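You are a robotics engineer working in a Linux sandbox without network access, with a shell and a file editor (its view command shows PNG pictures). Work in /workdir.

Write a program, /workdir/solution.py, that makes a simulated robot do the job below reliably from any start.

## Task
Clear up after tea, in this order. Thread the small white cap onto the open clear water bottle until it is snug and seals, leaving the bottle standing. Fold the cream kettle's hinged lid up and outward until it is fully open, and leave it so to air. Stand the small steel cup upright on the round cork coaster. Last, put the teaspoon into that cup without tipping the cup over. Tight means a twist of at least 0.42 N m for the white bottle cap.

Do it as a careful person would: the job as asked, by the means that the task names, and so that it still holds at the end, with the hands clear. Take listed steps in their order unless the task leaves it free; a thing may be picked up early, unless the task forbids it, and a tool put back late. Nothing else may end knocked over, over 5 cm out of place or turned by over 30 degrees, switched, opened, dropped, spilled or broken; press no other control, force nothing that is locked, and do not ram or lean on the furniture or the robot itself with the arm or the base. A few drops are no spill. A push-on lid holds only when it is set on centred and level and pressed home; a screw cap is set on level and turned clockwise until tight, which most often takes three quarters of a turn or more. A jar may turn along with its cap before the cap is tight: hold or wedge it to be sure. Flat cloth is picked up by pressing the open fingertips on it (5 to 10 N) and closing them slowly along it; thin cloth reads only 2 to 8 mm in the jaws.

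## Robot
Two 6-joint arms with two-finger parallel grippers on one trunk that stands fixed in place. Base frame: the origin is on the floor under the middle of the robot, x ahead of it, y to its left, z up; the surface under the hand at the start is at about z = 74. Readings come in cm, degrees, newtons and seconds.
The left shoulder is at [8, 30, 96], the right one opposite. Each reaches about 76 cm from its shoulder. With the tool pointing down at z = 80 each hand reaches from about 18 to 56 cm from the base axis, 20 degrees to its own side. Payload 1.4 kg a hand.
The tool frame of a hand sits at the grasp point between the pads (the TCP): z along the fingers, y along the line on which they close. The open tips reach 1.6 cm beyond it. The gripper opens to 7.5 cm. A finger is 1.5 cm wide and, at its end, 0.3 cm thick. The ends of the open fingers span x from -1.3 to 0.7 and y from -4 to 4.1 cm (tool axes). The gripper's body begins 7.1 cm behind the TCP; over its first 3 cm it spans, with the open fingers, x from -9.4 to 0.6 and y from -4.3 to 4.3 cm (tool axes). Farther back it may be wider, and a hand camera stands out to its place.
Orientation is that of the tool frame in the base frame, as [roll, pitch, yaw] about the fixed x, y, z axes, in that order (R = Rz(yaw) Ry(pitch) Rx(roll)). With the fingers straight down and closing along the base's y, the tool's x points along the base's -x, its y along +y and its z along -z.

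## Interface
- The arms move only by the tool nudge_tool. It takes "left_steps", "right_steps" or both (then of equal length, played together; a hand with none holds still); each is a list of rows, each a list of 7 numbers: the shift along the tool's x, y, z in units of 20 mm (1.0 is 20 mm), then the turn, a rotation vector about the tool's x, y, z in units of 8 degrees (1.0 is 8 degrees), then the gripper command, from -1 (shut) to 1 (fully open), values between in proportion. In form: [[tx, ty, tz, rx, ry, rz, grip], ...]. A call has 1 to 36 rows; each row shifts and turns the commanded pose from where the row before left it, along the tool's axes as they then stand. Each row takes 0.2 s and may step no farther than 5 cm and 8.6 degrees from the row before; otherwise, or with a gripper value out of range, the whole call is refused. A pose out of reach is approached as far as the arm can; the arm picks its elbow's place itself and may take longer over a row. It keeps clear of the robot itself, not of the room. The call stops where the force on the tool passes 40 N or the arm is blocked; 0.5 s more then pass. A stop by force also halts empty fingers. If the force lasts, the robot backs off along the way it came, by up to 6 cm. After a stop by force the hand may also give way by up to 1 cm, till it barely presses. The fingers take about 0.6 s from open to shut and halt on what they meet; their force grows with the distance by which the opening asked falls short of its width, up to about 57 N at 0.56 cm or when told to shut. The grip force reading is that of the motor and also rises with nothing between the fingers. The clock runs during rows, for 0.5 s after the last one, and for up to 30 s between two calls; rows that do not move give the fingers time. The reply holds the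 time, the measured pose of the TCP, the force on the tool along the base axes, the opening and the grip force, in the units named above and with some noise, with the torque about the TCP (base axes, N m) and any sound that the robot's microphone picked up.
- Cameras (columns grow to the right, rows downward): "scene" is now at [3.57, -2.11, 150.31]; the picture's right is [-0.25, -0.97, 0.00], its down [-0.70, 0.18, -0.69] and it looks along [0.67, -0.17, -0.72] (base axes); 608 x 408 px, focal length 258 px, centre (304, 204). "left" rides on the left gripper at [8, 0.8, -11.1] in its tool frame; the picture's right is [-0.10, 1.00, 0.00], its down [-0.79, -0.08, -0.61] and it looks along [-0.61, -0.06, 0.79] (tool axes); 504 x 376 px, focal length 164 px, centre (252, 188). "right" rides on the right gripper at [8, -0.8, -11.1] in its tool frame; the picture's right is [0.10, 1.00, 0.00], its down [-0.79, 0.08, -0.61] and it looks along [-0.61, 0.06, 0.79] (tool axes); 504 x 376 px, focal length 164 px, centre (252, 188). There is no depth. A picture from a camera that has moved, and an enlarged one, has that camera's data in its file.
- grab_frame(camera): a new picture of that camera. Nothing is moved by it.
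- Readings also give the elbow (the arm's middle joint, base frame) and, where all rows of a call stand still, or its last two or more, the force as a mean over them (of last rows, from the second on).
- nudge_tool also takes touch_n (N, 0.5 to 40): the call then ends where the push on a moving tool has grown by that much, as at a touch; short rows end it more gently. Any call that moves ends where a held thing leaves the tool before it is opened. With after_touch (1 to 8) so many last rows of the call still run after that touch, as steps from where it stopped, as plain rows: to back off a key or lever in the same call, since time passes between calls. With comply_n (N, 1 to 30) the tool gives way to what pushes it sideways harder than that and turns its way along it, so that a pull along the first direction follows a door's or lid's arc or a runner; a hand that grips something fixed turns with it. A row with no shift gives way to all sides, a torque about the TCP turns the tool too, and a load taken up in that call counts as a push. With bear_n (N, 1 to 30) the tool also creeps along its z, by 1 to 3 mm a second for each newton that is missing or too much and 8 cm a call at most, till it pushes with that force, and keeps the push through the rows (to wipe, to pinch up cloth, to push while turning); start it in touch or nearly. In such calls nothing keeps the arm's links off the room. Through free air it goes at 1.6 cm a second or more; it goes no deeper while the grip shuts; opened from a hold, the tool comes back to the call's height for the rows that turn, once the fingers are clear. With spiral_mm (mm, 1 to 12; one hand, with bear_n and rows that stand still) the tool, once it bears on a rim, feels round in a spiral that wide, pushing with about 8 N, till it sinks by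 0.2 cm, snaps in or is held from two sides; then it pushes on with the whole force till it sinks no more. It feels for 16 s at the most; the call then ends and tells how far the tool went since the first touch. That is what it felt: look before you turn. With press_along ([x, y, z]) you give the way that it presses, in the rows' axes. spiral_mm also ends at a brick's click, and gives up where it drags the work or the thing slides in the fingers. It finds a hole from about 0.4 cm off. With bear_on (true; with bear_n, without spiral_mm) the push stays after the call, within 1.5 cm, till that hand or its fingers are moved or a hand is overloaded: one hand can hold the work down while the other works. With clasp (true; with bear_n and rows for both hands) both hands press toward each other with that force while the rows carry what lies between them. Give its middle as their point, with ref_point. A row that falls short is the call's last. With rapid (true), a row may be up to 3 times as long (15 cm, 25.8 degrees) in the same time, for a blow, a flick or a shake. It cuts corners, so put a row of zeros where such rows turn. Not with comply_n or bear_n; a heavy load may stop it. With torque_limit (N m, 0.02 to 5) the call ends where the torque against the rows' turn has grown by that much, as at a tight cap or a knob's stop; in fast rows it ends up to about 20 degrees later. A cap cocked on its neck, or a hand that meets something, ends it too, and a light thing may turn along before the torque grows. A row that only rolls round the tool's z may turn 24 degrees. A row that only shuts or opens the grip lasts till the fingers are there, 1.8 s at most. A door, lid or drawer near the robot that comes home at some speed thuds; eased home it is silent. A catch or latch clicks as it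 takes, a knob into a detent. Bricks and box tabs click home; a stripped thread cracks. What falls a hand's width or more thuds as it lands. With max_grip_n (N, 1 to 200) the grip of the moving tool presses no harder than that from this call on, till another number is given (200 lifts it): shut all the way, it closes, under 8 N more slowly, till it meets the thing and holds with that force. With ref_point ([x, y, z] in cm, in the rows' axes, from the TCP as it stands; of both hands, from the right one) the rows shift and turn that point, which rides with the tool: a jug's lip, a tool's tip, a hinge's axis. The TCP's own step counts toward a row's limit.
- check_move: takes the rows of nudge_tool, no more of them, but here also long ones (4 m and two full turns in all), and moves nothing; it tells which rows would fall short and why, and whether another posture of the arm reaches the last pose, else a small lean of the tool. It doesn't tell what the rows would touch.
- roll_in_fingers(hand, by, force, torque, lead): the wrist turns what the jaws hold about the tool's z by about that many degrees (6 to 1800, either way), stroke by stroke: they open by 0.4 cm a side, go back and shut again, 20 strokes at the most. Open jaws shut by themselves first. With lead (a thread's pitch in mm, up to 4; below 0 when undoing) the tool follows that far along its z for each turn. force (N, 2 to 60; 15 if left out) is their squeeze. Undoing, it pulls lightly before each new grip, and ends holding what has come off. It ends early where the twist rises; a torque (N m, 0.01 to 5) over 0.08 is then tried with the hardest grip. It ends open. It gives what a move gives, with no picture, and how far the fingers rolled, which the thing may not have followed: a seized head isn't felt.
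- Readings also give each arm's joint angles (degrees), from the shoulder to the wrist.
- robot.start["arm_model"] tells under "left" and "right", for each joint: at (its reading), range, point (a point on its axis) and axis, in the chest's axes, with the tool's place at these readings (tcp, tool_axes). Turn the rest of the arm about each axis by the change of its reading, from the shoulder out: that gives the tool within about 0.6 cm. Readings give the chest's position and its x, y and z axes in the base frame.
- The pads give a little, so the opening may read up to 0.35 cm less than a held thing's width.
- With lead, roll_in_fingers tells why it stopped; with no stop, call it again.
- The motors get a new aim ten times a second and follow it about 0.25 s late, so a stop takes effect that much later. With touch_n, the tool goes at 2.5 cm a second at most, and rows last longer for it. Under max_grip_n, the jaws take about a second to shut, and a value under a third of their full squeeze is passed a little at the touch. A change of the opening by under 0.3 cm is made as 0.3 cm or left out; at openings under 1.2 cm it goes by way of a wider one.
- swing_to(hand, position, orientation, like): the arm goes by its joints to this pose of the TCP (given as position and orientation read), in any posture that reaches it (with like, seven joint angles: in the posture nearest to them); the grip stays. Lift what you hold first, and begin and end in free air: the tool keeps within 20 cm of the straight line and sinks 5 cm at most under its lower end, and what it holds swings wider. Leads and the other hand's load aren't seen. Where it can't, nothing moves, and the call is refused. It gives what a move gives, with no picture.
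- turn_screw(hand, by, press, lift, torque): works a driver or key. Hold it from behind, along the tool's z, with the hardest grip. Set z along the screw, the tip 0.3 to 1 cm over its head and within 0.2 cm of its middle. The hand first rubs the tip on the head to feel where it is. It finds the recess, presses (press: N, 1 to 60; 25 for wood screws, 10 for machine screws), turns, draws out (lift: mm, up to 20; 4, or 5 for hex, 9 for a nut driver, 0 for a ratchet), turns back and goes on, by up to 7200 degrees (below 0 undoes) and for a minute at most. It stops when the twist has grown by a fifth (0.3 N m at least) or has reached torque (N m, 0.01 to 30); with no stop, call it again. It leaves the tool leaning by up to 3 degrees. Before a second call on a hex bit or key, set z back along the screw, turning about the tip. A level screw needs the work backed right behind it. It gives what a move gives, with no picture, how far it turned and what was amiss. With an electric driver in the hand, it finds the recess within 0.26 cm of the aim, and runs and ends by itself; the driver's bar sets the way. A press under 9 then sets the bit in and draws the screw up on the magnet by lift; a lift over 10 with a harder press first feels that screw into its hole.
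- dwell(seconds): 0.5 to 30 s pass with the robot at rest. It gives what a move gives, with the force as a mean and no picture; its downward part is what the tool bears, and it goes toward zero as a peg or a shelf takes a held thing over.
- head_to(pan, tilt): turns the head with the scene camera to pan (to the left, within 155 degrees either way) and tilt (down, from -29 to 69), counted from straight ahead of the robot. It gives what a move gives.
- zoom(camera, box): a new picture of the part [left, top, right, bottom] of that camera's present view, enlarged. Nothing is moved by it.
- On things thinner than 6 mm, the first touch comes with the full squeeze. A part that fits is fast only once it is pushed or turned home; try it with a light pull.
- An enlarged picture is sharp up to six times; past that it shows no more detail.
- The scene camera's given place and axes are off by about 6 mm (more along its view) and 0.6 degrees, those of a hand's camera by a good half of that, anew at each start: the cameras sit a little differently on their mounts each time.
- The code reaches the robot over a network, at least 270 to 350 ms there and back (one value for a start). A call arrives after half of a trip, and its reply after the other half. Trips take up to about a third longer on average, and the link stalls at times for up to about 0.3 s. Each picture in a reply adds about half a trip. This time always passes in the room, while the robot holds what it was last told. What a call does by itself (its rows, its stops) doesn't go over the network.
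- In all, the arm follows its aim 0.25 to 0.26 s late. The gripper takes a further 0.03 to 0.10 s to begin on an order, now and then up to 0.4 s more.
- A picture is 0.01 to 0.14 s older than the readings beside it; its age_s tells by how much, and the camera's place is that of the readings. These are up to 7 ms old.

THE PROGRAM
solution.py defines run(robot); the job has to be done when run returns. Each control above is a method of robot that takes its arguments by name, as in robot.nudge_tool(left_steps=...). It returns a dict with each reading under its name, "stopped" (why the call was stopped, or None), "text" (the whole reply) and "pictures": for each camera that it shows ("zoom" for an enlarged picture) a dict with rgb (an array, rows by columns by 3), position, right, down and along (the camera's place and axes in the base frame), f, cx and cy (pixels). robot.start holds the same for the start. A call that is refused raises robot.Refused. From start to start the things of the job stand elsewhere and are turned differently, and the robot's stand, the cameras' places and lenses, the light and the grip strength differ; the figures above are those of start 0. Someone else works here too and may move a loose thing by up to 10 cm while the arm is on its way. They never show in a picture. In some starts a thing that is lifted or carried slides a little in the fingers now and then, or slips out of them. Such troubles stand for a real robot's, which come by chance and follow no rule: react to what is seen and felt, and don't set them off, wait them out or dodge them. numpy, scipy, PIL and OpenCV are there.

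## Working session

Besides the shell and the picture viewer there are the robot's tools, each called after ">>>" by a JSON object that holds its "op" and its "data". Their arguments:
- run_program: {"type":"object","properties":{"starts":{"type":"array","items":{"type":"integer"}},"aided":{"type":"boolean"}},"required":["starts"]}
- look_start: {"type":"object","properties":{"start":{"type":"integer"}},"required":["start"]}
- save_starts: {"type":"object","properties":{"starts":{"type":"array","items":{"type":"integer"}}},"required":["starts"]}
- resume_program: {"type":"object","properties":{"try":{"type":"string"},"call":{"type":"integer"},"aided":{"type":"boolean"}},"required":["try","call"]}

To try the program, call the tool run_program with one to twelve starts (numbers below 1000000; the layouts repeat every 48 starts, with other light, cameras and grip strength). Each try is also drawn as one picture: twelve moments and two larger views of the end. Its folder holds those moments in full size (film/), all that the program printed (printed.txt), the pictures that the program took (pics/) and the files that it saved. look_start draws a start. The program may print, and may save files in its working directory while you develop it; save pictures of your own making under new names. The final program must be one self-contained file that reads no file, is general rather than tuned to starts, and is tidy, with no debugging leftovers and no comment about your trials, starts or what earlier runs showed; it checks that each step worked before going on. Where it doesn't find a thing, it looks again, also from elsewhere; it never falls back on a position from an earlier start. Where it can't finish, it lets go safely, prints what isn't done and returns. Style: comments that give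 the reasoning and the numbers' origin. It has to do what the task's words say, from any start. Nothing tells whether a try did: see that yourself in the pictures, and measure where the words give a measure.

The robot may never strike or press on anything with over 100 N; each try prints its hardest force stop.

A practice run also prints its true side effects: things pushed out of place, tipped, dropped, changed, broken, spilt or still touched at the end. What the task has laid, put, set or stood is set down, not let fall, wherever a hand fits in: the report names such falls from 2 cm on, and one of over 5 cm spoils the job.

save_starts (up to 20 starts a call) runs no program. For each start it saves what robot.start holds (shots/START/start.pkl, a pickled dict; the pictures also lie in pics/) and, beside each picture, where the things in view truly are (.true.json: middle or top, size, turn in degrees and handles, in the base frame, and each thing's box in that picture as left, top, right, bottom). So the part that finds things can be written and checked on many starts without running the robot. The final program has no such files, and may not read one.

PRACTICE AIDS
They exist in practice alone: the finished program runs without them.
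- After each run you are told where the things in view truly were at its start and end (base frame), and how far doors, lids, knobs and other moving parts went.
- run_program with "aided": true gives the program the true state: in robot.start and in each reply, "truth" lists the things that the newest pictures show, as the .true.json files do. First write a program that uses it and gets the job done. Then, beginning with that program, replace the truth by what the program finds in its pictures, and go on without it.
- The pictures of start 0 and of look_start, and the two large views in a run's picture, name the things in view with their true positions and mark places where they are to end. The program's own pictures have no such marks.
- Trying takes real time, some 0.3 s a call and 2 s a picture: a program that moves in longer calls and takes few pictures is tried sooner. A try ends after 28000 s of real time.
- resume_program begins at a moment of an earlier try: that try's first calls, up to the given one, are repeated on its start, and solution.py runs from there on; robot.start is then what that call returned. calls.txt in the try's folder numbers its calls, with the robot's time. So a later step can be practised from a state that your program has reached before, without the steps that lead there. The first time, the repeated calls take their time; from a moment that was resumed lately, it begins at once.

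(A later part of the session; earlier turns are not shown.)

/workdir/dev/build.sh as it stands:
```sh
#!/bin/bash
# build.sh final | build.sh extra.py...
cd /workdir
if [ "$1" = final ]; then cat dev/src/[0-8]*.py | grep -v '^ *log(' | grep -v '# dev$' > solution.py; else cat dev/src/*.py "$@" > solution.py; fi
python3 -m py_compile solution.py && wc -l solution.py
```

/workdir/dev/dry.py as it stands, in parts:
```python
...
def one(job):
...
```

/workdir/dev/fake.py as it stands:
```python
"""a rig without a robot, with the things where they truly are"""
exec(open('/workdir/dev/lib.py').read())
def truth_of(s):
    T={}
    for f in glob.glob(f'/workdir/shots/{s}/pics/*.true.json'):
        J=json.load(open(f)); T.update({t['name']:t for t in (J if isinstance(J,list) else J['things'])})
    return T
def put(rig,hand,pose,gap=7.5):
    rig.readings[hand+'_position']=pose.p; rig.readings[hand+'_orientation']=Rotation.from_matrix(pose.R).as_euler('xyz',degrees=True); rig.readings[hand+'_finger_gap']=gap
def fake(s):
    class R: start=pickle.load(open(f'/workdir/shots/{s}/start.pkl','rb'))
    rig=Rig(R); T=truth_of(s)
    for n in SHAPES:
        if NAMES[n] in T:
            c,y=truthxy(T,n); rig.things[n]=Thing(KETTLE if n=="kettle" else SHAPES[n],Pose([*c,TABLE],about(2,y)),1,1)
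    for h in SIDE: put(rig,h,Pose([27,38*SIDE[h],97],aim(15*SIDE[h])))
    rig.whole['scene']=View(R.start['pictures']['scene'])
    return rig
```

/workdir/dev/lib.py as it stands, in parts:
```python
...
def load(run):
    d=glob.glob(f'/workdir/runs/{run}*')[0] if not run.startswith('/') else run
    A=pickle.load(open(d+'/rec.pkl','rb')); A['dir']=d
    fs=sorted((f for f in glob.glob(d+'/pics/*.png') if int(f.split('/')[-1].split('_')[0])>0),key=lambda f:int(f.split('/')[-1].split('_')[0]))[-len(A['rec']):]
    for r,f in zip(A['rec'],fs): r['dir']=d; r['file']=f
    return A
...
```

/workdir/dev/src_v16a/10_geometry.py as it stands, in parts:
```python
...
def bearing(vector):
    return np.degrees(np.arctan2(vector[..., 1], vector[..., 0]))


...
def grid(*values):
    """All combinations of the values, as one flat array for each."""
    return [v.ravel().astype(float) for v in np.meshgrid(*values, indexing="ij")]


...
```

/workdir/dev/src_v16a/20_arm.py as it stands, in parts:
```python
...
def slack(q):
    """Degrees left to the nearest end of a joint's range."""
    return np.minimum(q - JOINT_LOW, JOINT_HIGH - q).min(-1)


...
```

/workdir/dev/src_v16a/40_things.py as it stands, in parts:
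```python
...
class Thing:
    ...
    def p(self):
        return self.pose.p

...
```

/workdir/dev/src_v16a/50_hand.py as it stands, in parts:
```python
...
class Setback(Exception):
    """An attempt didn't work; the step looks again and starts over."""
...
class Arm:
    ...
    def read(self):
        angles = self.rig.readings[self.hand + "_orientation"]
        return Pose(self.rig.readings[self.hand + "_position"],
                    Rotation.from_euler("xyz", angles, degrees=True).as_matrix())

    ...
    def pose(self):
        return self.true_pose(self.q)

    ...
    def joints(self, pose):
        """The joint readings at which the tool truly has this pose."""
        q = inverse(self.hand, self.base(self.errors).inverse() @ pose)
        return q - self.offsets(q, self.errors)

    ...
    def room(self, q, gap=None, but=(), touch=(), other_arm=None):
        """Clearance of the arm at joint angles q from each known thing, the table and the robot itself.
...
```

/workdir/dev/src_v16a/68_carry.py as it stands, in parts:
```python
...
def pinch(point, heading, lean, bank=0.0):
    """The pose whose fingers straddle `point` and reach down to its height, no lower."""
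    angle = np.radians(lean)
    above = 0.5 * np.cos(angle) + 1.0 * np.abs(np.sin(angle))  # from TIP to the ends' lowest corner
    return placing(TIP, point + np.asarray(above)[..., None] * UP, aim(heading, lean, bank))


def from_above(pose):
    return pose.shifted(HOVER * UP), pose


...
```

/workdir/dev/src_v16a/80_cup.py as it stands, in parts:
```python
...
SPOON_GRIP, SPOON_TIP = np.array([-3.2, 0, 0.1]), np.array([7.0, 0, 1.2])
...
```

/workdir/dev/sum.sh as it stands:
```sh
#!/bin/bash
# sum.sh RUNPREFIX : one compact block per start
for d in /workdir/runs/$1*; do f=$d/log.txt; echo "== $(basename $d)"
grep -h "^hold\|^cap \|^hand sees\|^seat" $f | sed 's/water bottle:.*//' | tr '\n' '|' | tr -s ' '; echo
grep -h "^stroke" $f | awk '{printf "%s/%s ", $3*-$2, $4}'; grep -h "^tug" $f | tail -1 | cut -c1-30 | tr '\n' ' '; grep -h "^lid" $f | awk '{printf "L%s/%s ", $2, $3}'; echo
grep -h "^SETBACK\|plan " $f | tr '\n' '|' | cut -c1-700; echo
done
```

>>> {"op": "run_program", "data": {"starts": [501,548,559,569,573,528], "aided": true}}

```text
start 501: the program ran to its end; ended at 462 s after 292 calls; force stops 0; side effects: none; picture: runs/080_start501/film.png
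truly, at the start (base frame, cm): water bottle middle [44.6, 7.3, 82.9], turned 152.0 degrees; kettle lid middle [64.6, 8.1, 93.9], turned to -0.0 degrees (shut 0.0, open 82.0); steel cup middle [59.2, -20.6, 76.6], turned -69.0 degrees; coaster middle [50.3, -3.2, 74.3], turned -55.0 degrees; teaspoon middle [33.9, -6.5, 74.7], turned -58.0 degrees; white bottle cap middle [38.9, 19.1, 74.8], turned -135.0 degrees; wipe pack lid middle [37.5, 53.8, 79.0], turned to -0.0 degrees (shut 0.0, open 150.0); wet wipe pack middle [37.4, 53.7, 76.6], turned 157.0 degrees; steel flask middle [63.0, 52.9, 84.6], turned 105.0 degrees; kettle middle [66.6, 10.0, 83.8], turned 45.0 degrees; blue bottle cap middle [76.2, 32.2, 89.8], turned -135.0 degrees; frosted bottle middle [76.2, 32.2, 82.1], turned -135.0 degrees; white strainer collar middle [55.5, 64.5, 75.8], turned -135.0 degrees; crumpled wipe middle [48.7, 71.2, 74.8], its own corners [[51.7, 77.5, 74.5], [43.8, 73.5, 75.0], [44.7, 64.2, 74.9], [55.6, 76.0, 74.3]], 51% lying open; kettle switch middle [75.1, 4.9, 76.2], turned to -0.0 degrees (shut 0.0, open 14.0)
truly, at the end (base frame, cm): water bottle middle [45.2, 7.4, 82.9], turned 154.0 degrees; kettle lid middle [68.0, 11.6, 99.6], turned to 82.0 degrees (shut 0.0, open 82.0); steel cup middle [49.8, -3.2, 77.2], turned -50.0 degrees; coaster middle [50.3, -3.2, 74.3], turned -55.0 degrees; teaspoon middle [52.5, -4.3, 79.4], turned 163.0 degrees; wipe pack lid middle [37.5, 53.8, 79.0], turned to -0.0 degrees (shut 0.0, open 150.0); wet wipe pack middle [37.4, 53.7, 76.6], turned 157.0 degrees; white bottle cap middle [45.2, 7.4, 91.3], turned 153.0 degrees; steel flask middle [63.0, 52.9, 84.6], turned 105.0 degrees; white strainer collar middle [55.5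, 64.5, 75.8], turned -135.0 degrees
truly, parts that move: kettle lid turns from 0 (shut) to 82 (open) degrees: -0 at the start, -0 to 82 on the way, 82 at the end; wipe pack lid turns from 0 (shut) to 150 (open) degrees: -0 at the start, -0 to -0 on the way, -0 at the end; kettle switch turns from 0 (shut) to 14 (open) degrees: -0 at the start, -0 to -0 on the way, -0 at the end
All is done.

start 548: the program ran to its end; ended at 463 s after 306 calls; force stops 0; side effects: none; picture: runs/080_start548/film.png
truly, at the start (base frame, cm): water bottle middle [46.3, -0.1, 82.9], turned 60.0 degrees; kettle lid middle [61.4, -9.9, 93.9], turned to -0.0 degrees (shut 0.0, open 82.0); steel cup middle [52.8, -35.9, 76.6], turned 29.0 degrees; coaster middle [44.5, -12.8, 74.3], turned -112.0 degrees; teaspoon middle [33.4, -16.0, 74.7], turned 90.0 degrees; white bottle cap middle [51.1, 16.0, 74.8], turned -180.0 degrees; kettle switch middle [66.6, -19.7, 76.2], turned to -0.0 degrees (shut 0.0, open 14.0); kettle middle [64.2, -10.0, 83.8], turned 0.0 degrees; battery middle [65.5, -56.0, 74.5], turned 90.0 degrees; battery middle [68.0, -56.0, 74.5], turned -100.0 degrees; wipe pack lid middle [79.5, 36.5, 79.0], turned to -0.0 degrees (shut 0.0, open 150.0); wet wipe pack middle [79.5, 36.5, 76.6], turned 112.0 degrees; used battery box middle [63.0, -65.5, 76.2], turned -180.0 degrees
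truly, at the end (base frame, cm): water bottle middle [46.5, 0.2, 82.9], turned 60.0 degrees; kettle lid middle [66.3, -10.0, 99.6], turned to 81.9 degrees (shut 0.0, open 82.0); steel cup middle [44.0, -12.8, 77.2], turned 29.0 degrees; coaster middle [44.5, -12.8, 74.3], turned -112.0 degrees; teaspoon middle [46.0, -15.0, 79.4], turned 136.0 degrees; white bottle cap middle [46.5, 0.2, 91.3], turned 76.0 degrees
truly, parts that move: kettle lid turns from 0 (shut) to 82 (open) degrees: -0 at the start, -0 to 82 on the way, 81.9 at the end; kettle switch turns from 0 (shut) to 14 (open) degrees: -0 at the start, -0 to -0 on the way, 0 at the end; wipe pack lid turns from 0 (shut) to 150 (open) degrees: -0 at the start, -0 to -0 on the way, -0 at the end
All is done.

start 559: the program ran to its end; ended at 516 s after 338 calls; force stops 0; side effects: none; picture: runs/080_start559/film.png
truly, at the start (base frame, cm): water bottle middle [49.2, 10.6, 82.9], turned -122.0 degrees; kettle lid middle [67.8, -4.9, 93.9], turned to -0.0 degrees (shut 0.0, open 82.0); steel cup middle [55.9, -26.3, 76.6], turned -172.0 degrees; coaster middle [53.2, -11.2, 74.3], turned 3.0 degrees; teaspoon middle [37.3, -6.0, 74.7], turned 55.0 degrees; white bottle cap middle [57.5, 21.0, 74.8], turned -180.0 degrees; battery middle [60.5, -51.0, 74.5], turned 90.0 degrees; wipe pack lid middle [74.5, 41.5, 79.0], turned to -0.0 degrees (shut 0.0, open 150.0); used battery box middle [58.0, -60.5, 76.2], turned -180.0 degrees; wet wipe pack middle [74.5, 41.5, 76.6], turned 112.0 degrees; kettle switch middle [73.0, -14.7, 76.2], turned to -0.0 degrees (shut 0.0, open 14.0); kettle middle [70.6, -5.0, 83.8], turned 0.0 degrees; drying cloth middle [77.9, -37.2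, 74.1], its own corners [[88.5, -21.3, 74.2], [62.9, -26.3, 74.5], [67.7, -52.2, 74.1], [93.2, -47.1, 74.3]], 100% lying open
truly, at the end (base frame, cm): water bottle middle [49.7, 10.7, 82.9], turned -121.0 degrees; kettle lid middle [72.6, -4.8, 99.6], turned to 81.9 degrees (shut 0.0, open 82.0); steel cup middle [53.4, -10.9, 77.2], turned -177.0 degrees; coaster middle [53.2, -11.2, 74.3], turned 3.0 degrees; teaspoon middle [54.9, -13.4, 79.4], turned 121.0 degrees; white bottle cap middle [49.7, 10.7, 91.3], turned 121.0 degrees; battery middle [60.5, -51.0, 74.5], turned 90.0 degrees; used battery box middle [58.0, -60.5, 76.2], turned -180.0 degrees; battery middle [63.0, -51.0, 74.5], turned -100.0 degrees
truly, parts that move: kettle lid turns from 0 (shut) to 82 (open) degrees: -0 at the start, -0 to 82 on the way, 81.9 at the end; wipe pack lid turns from 0 (shut) to 150 (open) degrees: -0 at the start, -0 to -0 on the way, -0 at the end; kettle switch turns from 0 (shut) to 14 (open) degrees: -0 at the start, -0 to -0 on the way, 0 at the end
Setback: the cup isn't where it was.
All is done.

start 569: the program ran to its end; ended at 508 s after 340 calls; force stops 0; side effects: none; picture: runs/080_start569/film.png
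truly, at the start (base frame, cm): water bottle middle [49.9, 6.2, 82.9], turned 21.0 degrees; kettle lid middle [69.0, -4.9, 93.9], turned to -0.0 degrees (shut 0.0, open 82.0); steel cup middle [55.5, -31.2, 76.6], turned 63.0 degrees; coaster middle [46.0, -6.3, 74.3], turned 83.0 degrees; teaspoon middle [31.8, 0.7, 74.7], turned -129.0 degrees; white bottle cap middle [58.7, 21.0, 74.8], turned -180.0 degrees; battery middle [60.5, -51.0, 74.5], turned 90.0 degrees; battery middle [63.0, -51.0, 74.5], turned -100.0 degrees; used battery box middle [58.0, -60.5, 76.2], turned -180.0 degrees; wipe pack lid middle [74.5, 41.5, 79.0], turned to -0.0 degrees (shut 0.0, open 150.0); wet wipe pack middle [74.5, 41.5, 76.6], turned 112.0 degrees; kettle switch middle [74.2, -14.7, 76.2], turned to -0.0 degrees (shut 0.0, open 14.0); kettle middle [71.8, -5.0, 83.8], turned 0.0 degrees; drying cloth middle [77.9, -37.2, 74.1], its own corners [[88.5, -21.3, 74.2], [62.9, -26.3, 74.5], [67.7, -52.2, 74.1], [93.2, -47.1, 74.3]], 100% lying open
truly, at the end (base frame, cm): water bottle middle [50.1, 6.4, 82.9], turned 19.0 degrees; kettle lid middle [73.9, -5.1, 99.6], turned to 81.7 degrees (shut 0.0, open 82.0); steel cup middle [45.1, -6.6, 77.2], turned 69.0 degrees; coaster middle [46.0, -6.3, 74.3], turned 83.0 degrees; teaspoon middle [48.0, -7.2, 79.4], turned 167.0 degrees; white bottle cap middle [50.1, 6.4, 91.3], turned 120.0 degrees; used battery box middle [58.0, -60.5, 76.2], turned -180.0 degrees
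truly, parts that move: kettle lid turns from 0 (shut) to 82 (open) degrees: -0 at the start, -0 to 82 on the way, 81.7 at the end; wipe pack lid turns from 0 (shut) to 150 (open) degrees: -0 at the start, -0 to -0 on the way, -0 at the end; kettle switch turns from 0 (shut) to 14 (open) degrees: -0 at the start, -0 to -0 on the way, 0 at the end
Setback: the cup isn't where it was.
All is done.

start 573: the program ran to its end; ended at 490 s after 320 calls; force stops 0; side effects: none; picture: runs/080_start573/film.png
truly, at the start (base frame, cm): water bottle middle [51.3, 2.0, 82.9], turned -129.0 degrees; kettle lid middle [69.9, -9.9, 93.9], turned to -0.0 degrees (shut 0.0, open 82.0); steel cup middle [51.2, -29.5, 76.6], turned 22.0 degrees; coaster middle [53.9, -13.7, 74.3], turned -23.0 degrees; teaspoon middle [34.4, -8.2, 74.7], turned 136.0 degrees; white bottle cap middle [59.6, 16.0, 74.8], turned -180.0 degrees; battery middle [60.5, -56.0, 74.5], turned 90.0 degrees; wipe pack lid middle [74.5, 36.5, 79.0], turned to -0.0 degrees (shut 0.0, open 150.0); wet wipe pack middle [74.5, 36.5, 76.6], turned 112.0 degrees; battery middle [63.0, -56.0, 74.5], turned -100.0 degrees; kettle middle [72.7, -10.0, 83.8], turned 0.0 degrees; kettle switch middle [75.1, -19.7, 76.2], turned to -0.0 degrees (shut 0.0, open 14.0); used battery box middle [58.0, -65.5, 76.2], turned -180.0 degrees; drying cloth middle [77.9, -42.2, 74.1], its own corners [[88.5, -26.3, 74.2], [62.9, -31.3, 74.5], [67.7, -57.2, 74.1], [93.2, -52.1, 74.3]], 100% lying open
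truly, at the end (base frame, cm): water bottle middle [51.6, 2.1, 82.9], turned -136.0 degrees; kettle lid middle [74.8, -10.0, 99.6], turned to 81.8 degrees (shut 0.0, open 82.0); steel cup middle [53.8, -14.1, 77.2], turned 27.0 degrees; coaster middle [53.9, -13.7, 74.3], turned -23.0 degrees; teaspoon middle [55.8, -16.2, 79.4], turned 135.0 degrees; white bottle cap middle [51.6, 2.1, 91.3], turned 89.0 degrees
truly, parts that move: kettle lid turns from 0 (shut) to 82 (open) degrees: -0 at the start, -0 to 82 on the way, 81.8 at the end; wipe pack lid turns from 0 (shut) to 150 (open) degrees: -0 at the start, -0 to -0 on the way, -0 at the end; kettle switch turns from 0 (shut) to 14 (open) degrees: -0 at the start, -0 to -0 on the way, 0 at the end
All is done.

start 528: the program ran to its end; ended at 463 s after 299 calls; force stops 0; side effects: none; picture: runs/080_start528/film.png
truly, at the start (base frame, cm): water bottle middle [45.2, 2.3, 82.9], turned 82.0 degrees; kettle lid middle [65.2, -9.9, 93.9], turned to -0.0 degrees (shut 0.0, open 82.0); steel cup middle [46.9, -33.3, 76.6], turned 36.0 degrees; coaster middle [47.6, -8.7, 74.3], turned 169.0 degrees; teaspoon middle [36.5, -13.0, 74.7], turned 81.0 degrees; white bottle cap middle [54.9, 16.0, 74.8], turned -180.0 degrees; wipe pack lid middle [69.5, 36.5, 79.0], turned to -0.0 degrees (shut 0.0, open 150.0); wet wipe pack middle [69.5, 36.5, 76.6], turned 112.0 degrees; battery middle [55.5, -56.0, 74.5], turned 90.0 degrees; kettle switch middle [70.4, -19.7, 76.2], turned to -0.0 degrees (shut 0.0, open 14.0); battery middle [58.0, -56.0, 74.5], turned -100.0 degrees; kettle middle [68.0, -10.0, 83.8], turned 0.0 degrees; drying cloth middle [72.9, -42.2, 74.1],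 its own corners [[83.5, -26.3, 74.2], [57.9, -31.3, 74.5], [62.7, -57.2, 74.1], [88.2, -52.1, 74.3]], 100% lying open; used battery box middle [53.0, -65.5, 76.2], turned -180.0 degrees
truly, at the end (base frame, cm): water bottle middle [45.2, 2.5, 82.9], turned 82.0 degrees; kettle lid middle [70.1, -10.0, 99.6], turned to 81.8 degrees (shut 0.0, open 82.0); steel cup middle [47.2, -8.5, 77.2], turned 40.0 degrees; coaster middle [47.6, -8.7, 74.3], turned 169.0 degrees; teaspoon middle [49.1, -10.7, 79.4], turned 135.0 degrees; white bottle cap middle [45.2, 2.5, 91.3], turned 83.0 degrees; battery middle [55.5, -56.0, 74.5], turned 90.0 degrees; battery middle [58.0, -56.0, 74.5], turned -100.0 degrees; used battery box middle [53.0, -65.5, 76.2], turned -180.0 degrees
truly, parts that move: kettle lid turns from 0 (shut) to 82 (open) degrees: -0 at the start, -0 to 82 on the way, 81.8 at the end; wipe pack lid turns from 0 (shut) to 150 (open) degrees: -0 at the start, -0 to -0 on the way, -0 at the end; kettle switch turns from 0 (shut) to 14 (open) degrees: -0 at the start, -0 to -0 on the way, 0 at the end
All is done.
```

```bash
cd /workdir; cat /tmp/dry_moved.txt; dev/sum.sh 080; grep -h "^withdraw" runs/080*/log.txt | awk '{printf "%s:%s/%s ", substr($2,1,1),$3,$4}'
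```

```text
(35, 2) ['put the spoo: there is no safe way to take the spoon to the cup']
cap_bottle: arm.withdraw()                                                       slack     23/144  -7.5@21.2 -6.8@37.0 -6.6@37.1 -5.3@27.2
clear_han>park: self.travel(pose)                                                slack     21/144  -7.1@21.2 -6.1@37.0 -5.8@37.1 -4.6@37.2
mean time 6.458872402707736
== 080_start501
hold 86.0 91.0 12.7 1.38 -1.0 cap [ 10. 10. 30. -90.]|hand sees bottle [-0.22 0.16 -0.38] [ 0.04 -0.07 -0. ] 0.87 0.63 |seat 60 [ 0.06 0.08 -0.91]|hold the kettle down right 45.0 86.0 0.84|
119.69/0.09 119.45/0.11 119.49/0.11 79.53/0.76 4.13/0.87 tug 18.0 3.66 2.26 None L64.0/0.29 L66.0/0.28 L82.0/0.8 L82.0/0.8 L82.0/0.8 
cup plan right -60.0 0.0 -1.0 15.0 2.85|spoon plan right 180.0 0.0 165.0 2.4|

== 080_start528
hold 94.0 85.0 11.4 0.95 -0.6 cap [ 0. 30. 5. -100.]|hand sees bottle [-0.06 0.29 0.23] [-0.57 -0.1 -0. ] 0.76 0.74 |seat 120 [ 0.08 0.06 -0.79]|hold the kettle down left -65.0 78.0 0.95|
104.5/0.12 105.05/0.09 104.15/0.1 103.18/0.28 15.86/0.77 4.57/0.8 tug 20.0 3.87 2.12 None L76.0/0.33 L76.0/0.33 L84.0/0.9 L84.0/0.9 L84.0/0.91 
cup plan right -60.0 0.0 -1.0 0.0 2.18|spoon plan right 0.0 30.0 135.0 2.23|

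== 080_start548
hold 70.0 85.0 11.4 0.95 -0.3 cap [ 0. 30. -20. -100.]|hand sees bottle [-0.16 0.24 0.27] [-0.06 -0.23 -0. ] 0.89 1.0 |seat 240 [ 0.07 0.27 -0.74]|hold the kettle down left -75.0 78.0 0.72|
79.74/0.1 79.44/0.11 79.09/0.08 80.1/0.1 79.96/0.04 47.4/0.77 4.61/0.8 tug 20.0 4.2 2.12 None L68.0/0.2 L68.0/0.2 L84.0/0.9 L84.0/0.9 L84.0/0.9 
cup plan right -45.0 0.0 -1.0 0.0 2.82|spoon plan right 180.0 0.0 135.0 2.19|

== 080_start559
hold 78.0 91.0 12.7 1.49 -0.94 cap [ 0. 15. 35. -85.]|hand sees bottle [-0.37 0.31 0.32] [ 0.21 -0.36 -0. ] 0.83 0.85 |seat 60 [-0.06 0.14 -0.78]|hold the kettle down left -70.0 78.0 0.9|
119.97/0.11 119.75/0.1 119.85/0.1 83.63/0.73 4.26/0.82 tug 24.0 4.36 2.16 None L80.0/0.31 L80.0/0.31 L84.0/0.91 L84.0/0.91 L84.0/0.91 L82.0/0.9 
cup plan right -45.0 0.0 -1.0 0.0 2.85|SETBACK the cup isn't where it was|cup plan right -30.0 0.0 -1.0 0.0 2.52|spoon plan left 180.0 10.0 120.0 1.89|

== 080_start569
hold 94.0 91.0 12.7 0.89 -0.72 cap [ 0. 30. 30. -90.]|hand sees bottle [-0.21 0.46 -0.57] [-0.68 0.52 0. ] 0.57 0.61 |seat 60 [-0. 0.07 -0.85]|hold the kettle down left -65.0 78.0 0.94|
120.06/0.04 119.79/0.07 118.9/0.09 78.68/0.73 4.71/0.82 tug 20.0 4.07 2.09 None L76.0/0.29 L76.0/0.29 L84.0/0.91 L84.0/0.91 L84.0/0.91 L84.0/0.92 
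cup plan right -30.0 0.0 -1.0 0.0 2.85|SETBACK the cup isn't where it was|cup plan right 0.0 0.0 -1.0 0.0 2.1|spoon plan right 180.0 0.0 165.0 3.1|

== 080_start573
hold 70.0 91.0 12.7 1.49 -0.49 cap [ 0. 40. 25. -85.]|hand sees bottle [-0.12 0.24 0.25] [-0.09 -0.29 -0. ] 0.68 0.82 |seat 360 [-0.05 -0.02 -0.76]|hold the kettle down left -70.0 82.0 0.99|
110.05/0.05 109.34/0.01 109.81/0.05 107.64/0.5 11.35/0.75 5.1/0.81 tug 14.0 3.07 2.14 None L70.0/0.3 L70.0/0.3 L84.0/0.89 L84.0/0.89 L84.0/0.9 
cup plan right -45.0 0.0 -1.0 0.0 2.85|spoon plan right 180.0 0.0 135.0 2.12|

l:3.64/3.2 r:1.11/2.04 l:1.61/2.41 r:2.79/1.81 l:1.23/0.27 r:5.13/4.69 r:3.19/3.7 l:4.3/3.05 r:1.98/2.86 r:3.68/4.34 l:3.37/1.65 r:1.64/0.54 r:4.55/4.13 r:2.76/3.34 l:3.51/2.59 r:1.57/1.88 r:3.96/4.24 l:3.13/1.64 r:1.73/0.07 r:4.84/4.32 r:3.97/3.42 l:3.51/3.01 r:1.84/2.21 r:3.72/4.43 l:3.3/1.65 r:1.74/0.34 r:4.68/4.09 l:2.56/2.14 l:4.89/3.88 r:0.35/2.83 r:3.81/4.51 l:3.09/1.55 r:1.82/0.52 r:4.31/3.93 r:6.93/6.73 l:3.27/2.89 r:1.43/0.79 r:3.68/4.63 l:2.17/1.59 r:1.54/0.37 r:5.27/4.71 r:3.18/2.83 
```

```bash
cd /workdir && cat runs/0[4-8]*/printed.txt | grep "^Setback" | sort | uniq -c | sort -rn; ls -d runs/0[4-8]* | wc -l; cat > /tmp/d35.py <<'EOF'
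__name__='x'
exec(open('/workdir/dev/dry.py').read())
_ps=plan_spoon
def plan_spoon(rig):
    for n,t in rig.things.items(): print(n,t.p.round(1),bearing(t.pose.R[:,0]).round())
    return _ps(rig)
_b=best_of
def best_of(margin,cost,what,least=0.3):
    print(what,np.max(margin)); return _b(margin,cost,what,least)
print(one((35,2,['cap','cup','spoon']))[2])
EOF
OMP_NUM_THREADS=1 python3 /tmp/d35.py
```

```text
     17 Setback: the cup isn't where it was.
     12 Setback: the spoon slipped out of the fingers.
      7 Setback: the spoon isn't where it was.
      3 Setback: the spoon isn't between the fingers.
      3 Setback: the left hand was held up on its way.
      3 Setback: the cap isn't to be seen.
      3 Setback: the cap isn't on the neck.
      2 Setback: the spoon isn't to be seen.
      1 Setback: the right hand was held up on its way.
      1 Setback: the knob slipped from the fingers.
      1 Setback: the kettle's lid doesn't give.
      1 Setback: the cap isn't where it was.
      1 Setback: experiment: cup set off-centre.
131
hold the bottle and cap it 1.2
take the knob 3.3047103274225718
hold the kettle down 0.9937163582220638
prop the lid 2.119689255819874
push the lid up 2.8550501590060433
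take the cup to the coaster 3.353510891611111
kettle [56.  -6.4 74. ] 0.0
bottle [26.9 10.5 74. ] 0.0
coaster [39.2  4.3 74. ] -93.0
spoon [19.2 -2.4 74. ] 40.0
cup [39.2  4.3 74.6] -117.0
take the spoon to the cup -0.9511662524914406
['put the spoo: there is no safe way to take the spoon to the cup']
```

```bash
cd /workdir && cat > /tmp/d36.py <<'EOF'
__name__='x'
exec(open('/workdir/dev/dry.py').read())
def plan_spoon(rig):
    spoon=rig.things['spoon']
    face,lean=grid((0,180),range(-60,61,10))
    g=spoon.pose@pinch(SPOON_GRIP,face,lean)
    for a in rig.arms.values():
        for P in from_above(g):
            q=a.joints(P); r=a.room(q,gap=3,but=['spoon'],touch=['table'])
            print(a.hand,'slack',a.slack(q).round().astype(int)); print('   trunk',r[:,-2].round().astype(int)); print('   rest ',np.delete(r,-2,1).min(1).round().astype(int))
    raise Setback('x')
np.set_printoptions(linewidth=200)
one((35,2,['cap','cup','spoon']))
EOF
OMP_NUM_THREADS=1 python3 /tmp/d36.py; python3 - <<'EOF'
import json,glob
xs=[]
for s in range(48):
    for f in glob.glob(f'/workdir/shots/{s}/pics/*scene.true.json'):
        d=json.load(open(f)); d=d if isinstance(d,list) else d.get('things',d)
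        for t in d:
            if t['name']=='teaspoon': xs.append((t['centre'][0],s,t['centre'][1],t.get('yaw')))
print(sorted(xs)[:12])
EOF
```

```text
left slack [ 29  36  31  26  22  17  12   7   1  -6 -13 -21 -31 -12   1  12  21  30  37  44  48  44  40  36  31  24]
   trunk [ -1  -1  -1  -1  -1  -1  -2  -3  -3  -3  -4  -7 -10 -10  -8  -6  -5  -4  -3  -3  -3  -3  -2  -2  -1  -1]
   rest  [-2 -2  0  2  3  4  6  8  9  9  6  5  3  4  4  4  4  5  7  6  4  2  0  0  0  0]
left slack [ 29  36  31  26  22  17  12   7   1  -5 -13 -21 -31  -9   6  19  30  39  48  52  48  44  40  35  30  24]
   trunk [ -1  -1  -1  -1  -1  -1  -2  -4  -6  -8 -10 -13 -13 -16 -12 -11 -10  -8  -7  -6  -5  -4  -4  -2  -1  -1]
   rest  [-3 -2 -1  0  2  3  3  3  3  4  3  1 -2 -2  0  2  4  3  3  3  3  1  0  0  0 -2]
right slack [-19  -8   4  15  26  37  48  44  35  26  18  10   2 -18 -16 -16 -18 -21 -25 -29 -33 -37 -41 -45 -49 -52]
   trunk [ -1  -1  -1  -1  -1  -1  -2  -3  -3  -3  -4  -7 -10 -10  -8  -6  -5  -4  -3  -3  -3  -3  -2  -2  -1  -1]
   rest  [-2 -3 -4 -3 -2  1  4  8  9 10  9  7  4  4  6  8 10  9  8  6  4  2  0  0 -2 -3]
right slack [-16  -2  11  24  36  49  50  40  30  21  13   7   3 -18 -16 -16 -18 -21 -25 -29 -33 -37 -41 -45 -49 -52]
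   trunk [ -1  -1  -1  -1  -1  -1  -2  -4  -6  -8 -10 -13 -13 -12 -12 -11 -10  -8  -7  -6  -5  -4  -4  -2  -1  -1]
   rest  [-3 -3 -4 -4 -4 -1  2  3  3  4  3  1 -2 -2  0  2  4  3  3  3  3  1  0 -2 -4 -4]
[(25.3, 35, -10.2, 40.0), (28.0, 5, -7.2, 84.0), (28.2, 39, -16.5, 126.0), (28.3, 25, 6.6, -163.0), (28.4, 28, -1.0, -113.0), (29.0, 10, 2.5, 52.0), (29.6, 1, -0.5, -108.0), (29.7, 47, -8.2, -74.0), (29.9, 9, 3.6, 118.0), (30.4, 27, 2.1, 96.0), (30.5, 7, -10.5, -151.0), (30.6, 37, -7.5, -108.0)]
```

```bash
cd /workdir && rm -rf dev/src_v16a && cp -r dev/src dev/src_v16 && dev/build.sh final && python3 dev/lint.py && cp solution.py dev/final_v16.py && diff dev/final_v15.py solution.py | grep '^>' | head -150
```

```text
1848 solution.py
undefined []
>     def backed(self, by):
>         return Pose(self.p - by * self.R[..., 2], self.R)
> 
>     def toward(self, other, share):
>         """That share of the straight way to another pose."""
>         return Pose(self.p + share * (other.p - self.p), turned(share * turn_of(other.R @ self.R.T)) @ self.R)
> 
>         path += [here.toward(there, k / count) for k in range(1, count + 1)]
> OPEN_KETTLE = Shape("lid", [lathe((8.0, 1.65), (7.95, 3.0), (6.0, 19.4))],
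>                     KETTLE.posts + [(0.5, 4.5, 25.5), (6.0, 6.0, 31.5)], any_edge=True)  # the lid ajar, and upright
> CARRIED = ("cap", "cup", "spoon")  # these may fall and roll; the others are moved by 10 cm at the most
> HOVER, RETREAT = 6.0, 7.0  # a hand comes to its work from so far above, and leaves so far back along its fingers
>         """Clearance of the arm at joint angles q from each known thing, the table and the robot itself.
>         return np.stack([(gap - radii + 3.0 * is_finger * (name in touch)).min(-1) for name, gap in gaps.items()], -1)
>     def margin(self, *poses, **how):
>         """How safe a way through true poses is, in cm of room; past 2 degrees left in a joint, 2 more count as 1 cm."""
>         way = [self.joints(pose) for pose in poses]
>         return np.min([np.minimum(self.room(q, **how).min(-1), self.slack(q) / 2 - 1) for q in way], 0)
>         """Opens to `gap`, if it is given, and backs off along the fingers till they are clear.
> 
>         After a setback, something may stand behind the hand; it then rises instead.
>         """
>         back, up = self.pose.backed(RETREAT), self.pose.shifted(HOVER * UP)
>         ways = (self.pose.toward(end, np.array([[0.5], [1.0]])) for end in (back, up))
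>         behind, above = (self.room(self.joints(way), touch=self.rig.things).min() for way in ways)
>         self.slide(up if behind < min(above - 1.0, -0.2) else back, step=1.0)
>         as they are needed. It keeps 2.5 cm clear, less near an end that has less; but under
>         1 cm only from the very thing that is so near there.
>         end_room = np.maximum(end_room.min(-1, keepdims=True), np.minimum(end_room, 1.25))
>             away = np.linalg.norm(self.true_pose(q).p[:, None] - end_points, axis=-1, keepdims=True)
>             return (self.room(q) >= np.minimum(2.5, (end_room - 0.25 + 0.15 * away).min(1))).all(-1)
>         """Searches the table as far as a camera shows it. True if the thing is found; it is then noted."""
>         if name in self.things and name not in CARRIED:  # farther off, it would be something like it
>             spots = spots[np.linalg.norm(spots - self.things[name].p, axis=1) < 13]
>             if name in CARRIED:
>                 self.things.pop(name, None)
> def from_above(pose):
>     return pose.shifted(HOVER * UP), pose
> 
> 
>     arm.travel(grip.shifted(HOVER * UP))
>     ends = places @ load.held.inverse()
>     free = np.minimum(free, arm.margin(ends.shifted(3 * UP), ends.backed(RETREAT)))
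>     k = best_of(free, 0.3 * np.hypot(dx, dy), f"put the {load.name} back")
>     arm.travel(ends[k].shifted(3 * UP))
> CAP_WIDTHS = (4.0, 4.5)  # the opening reads 4.2 on the cap
>     margin = rig.arms["left"].margin(poses.shifted(-0.3 * UP), poses.shifted(3.2 * UP),
>                                      gap=CAP_GAP, but=["bottle", "cap"], other_arm=holder)
>     for k, free in enumerate((margin > 0.5).reshape(len(CAP_LEANS), -1)):
>         taking = arm.margin(*from_above(grips), gap=6.5, but=["cap"], touch=["table"], other_arm=holder)
>         margin = np.minimum(margin, taking)
>         rig.cap = "off" if arm.gap > 3.0 else "on"  # the jaws are on the bare neck, or have missed the bottle
>         raise Setback("the cap isn't between the fingers")
> LID_OPEN, LID_AJAR = 82.0, 28.0
> def short_of(pose):
>     """Where a hand waits, clear of the kettle, before it moves in."""
>     return pose.backed(4).shifted(1.5 * UP)
> 
> 
>     """The hand that works the lid, its helper, and a heading and lean for each of their four parts.
> 
>     Each part is checked with its ways in and out: a level hand's camera hangs lower than the bottle's cap.
>     """
>         margin = who.margin(*way, gap=gap, touch=["kettle"], other_arm=other_arm)
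>         shut, raised = (on_knob(kettle, *how, angle) for angle in (0, LID_AJAR))
>         return [short_of(shut), shut, raised, raised.backed(RETREAT)]
>         spout = on_spout(kettle, -side, *how)
>         return [short_of(spout), spout]
>         before, under = (under_lid(kettle, -side, *how, depth) for depth in (-2.5, 2))
>         turning = [on_spout(kettle, -side, *press).toward(before, share) for share in np.linspace(0.2, 1, 5)]
>         return turning + [under, under.backed(RETREAT)]
>         before, under = (under_lid(kettle, side, *how, depth) for depth in (-3.5, 2))
>         half, full = (on_underside(kettle, *how, angle) for angle in (45, 90))
>         return [before.shifted(HOVER * UP), before, under, half, full, full.backed(RETREAT)]
>     low, high = (arm.balls(arm.joints(on_knob(kettle, *knob, angle)), gap=2.3) for angle in (0, LID_AJAR))
>     press = choose(helper, "hold the kettle down", pressing, 0.0, low, (45, 78), (0.01, 0.02))
>     prop = choose(helper, "prop the lid", propping, 0.0, high, (40, 86), (0.01, 0.03))
>     arm.travel(short_of(grip))
>     helper.travel(short_of(spout))
>     arm.slide(*[on_knob(kettle, *knob, angle) for angle in (20, 24, LID_AJAR)], step=0.6)
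>     kettle.shape = OPEN_KETTLE
>     before, under = (under_lid(kettle, side, *push, depth) for depth in (-3.5, 2))
>     arm.travel(before.shifted(HOVER * UP), step=1.5)
>     arm.reach(before)
>     arm.slide(under, step=0.6)
>     way = (*from_above(grips), *from_above(ends), ends.backed(RETREAT))
>     margin = np.array([arm.margin(*way, gap=3.0, but=["cup"]) for arm in arms])
> def into_cup(cup, heading):
>     """The spoon's way, bowl first: above the cup, within its rim, and 1 cm short of resting there.
>     R = about(2, heading) @ about(1, SPOON_SLOPE)
>     return [placing(SPOON_TIP, cup.p + ahead * level(heading) + up * UP, R)
>             for ahead, up in ((0.5, 1.4 + HOVER), (0.5, 3.4), (2.0, 1.4))]
>     grips, above, inside, ends = (pose @ on_handle for pose in (spoon.pose, *into_cup(cup, heading)))
>     ways = (from_above(grips), "coaster"), ((above, inside, ends, ends.backed(RETREAT)), "cup")
>     margin = np.array([np.min([arm.margin(*way, gap=3.0, but=["spoon"], touch=["table", near])
>                                for way, near in ways], 0) for arm in arms])
>     arm.travel(into_cup(rig.things["cup"], heading)[0] @ arm.load.held.inverse())
>     _, inside, end = (pose @ arm.load.held.inverse() for pose in into_cup(rig.things["cup"], heading))
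>     arm.reach(inside, step=0.8, within=0.2)
```

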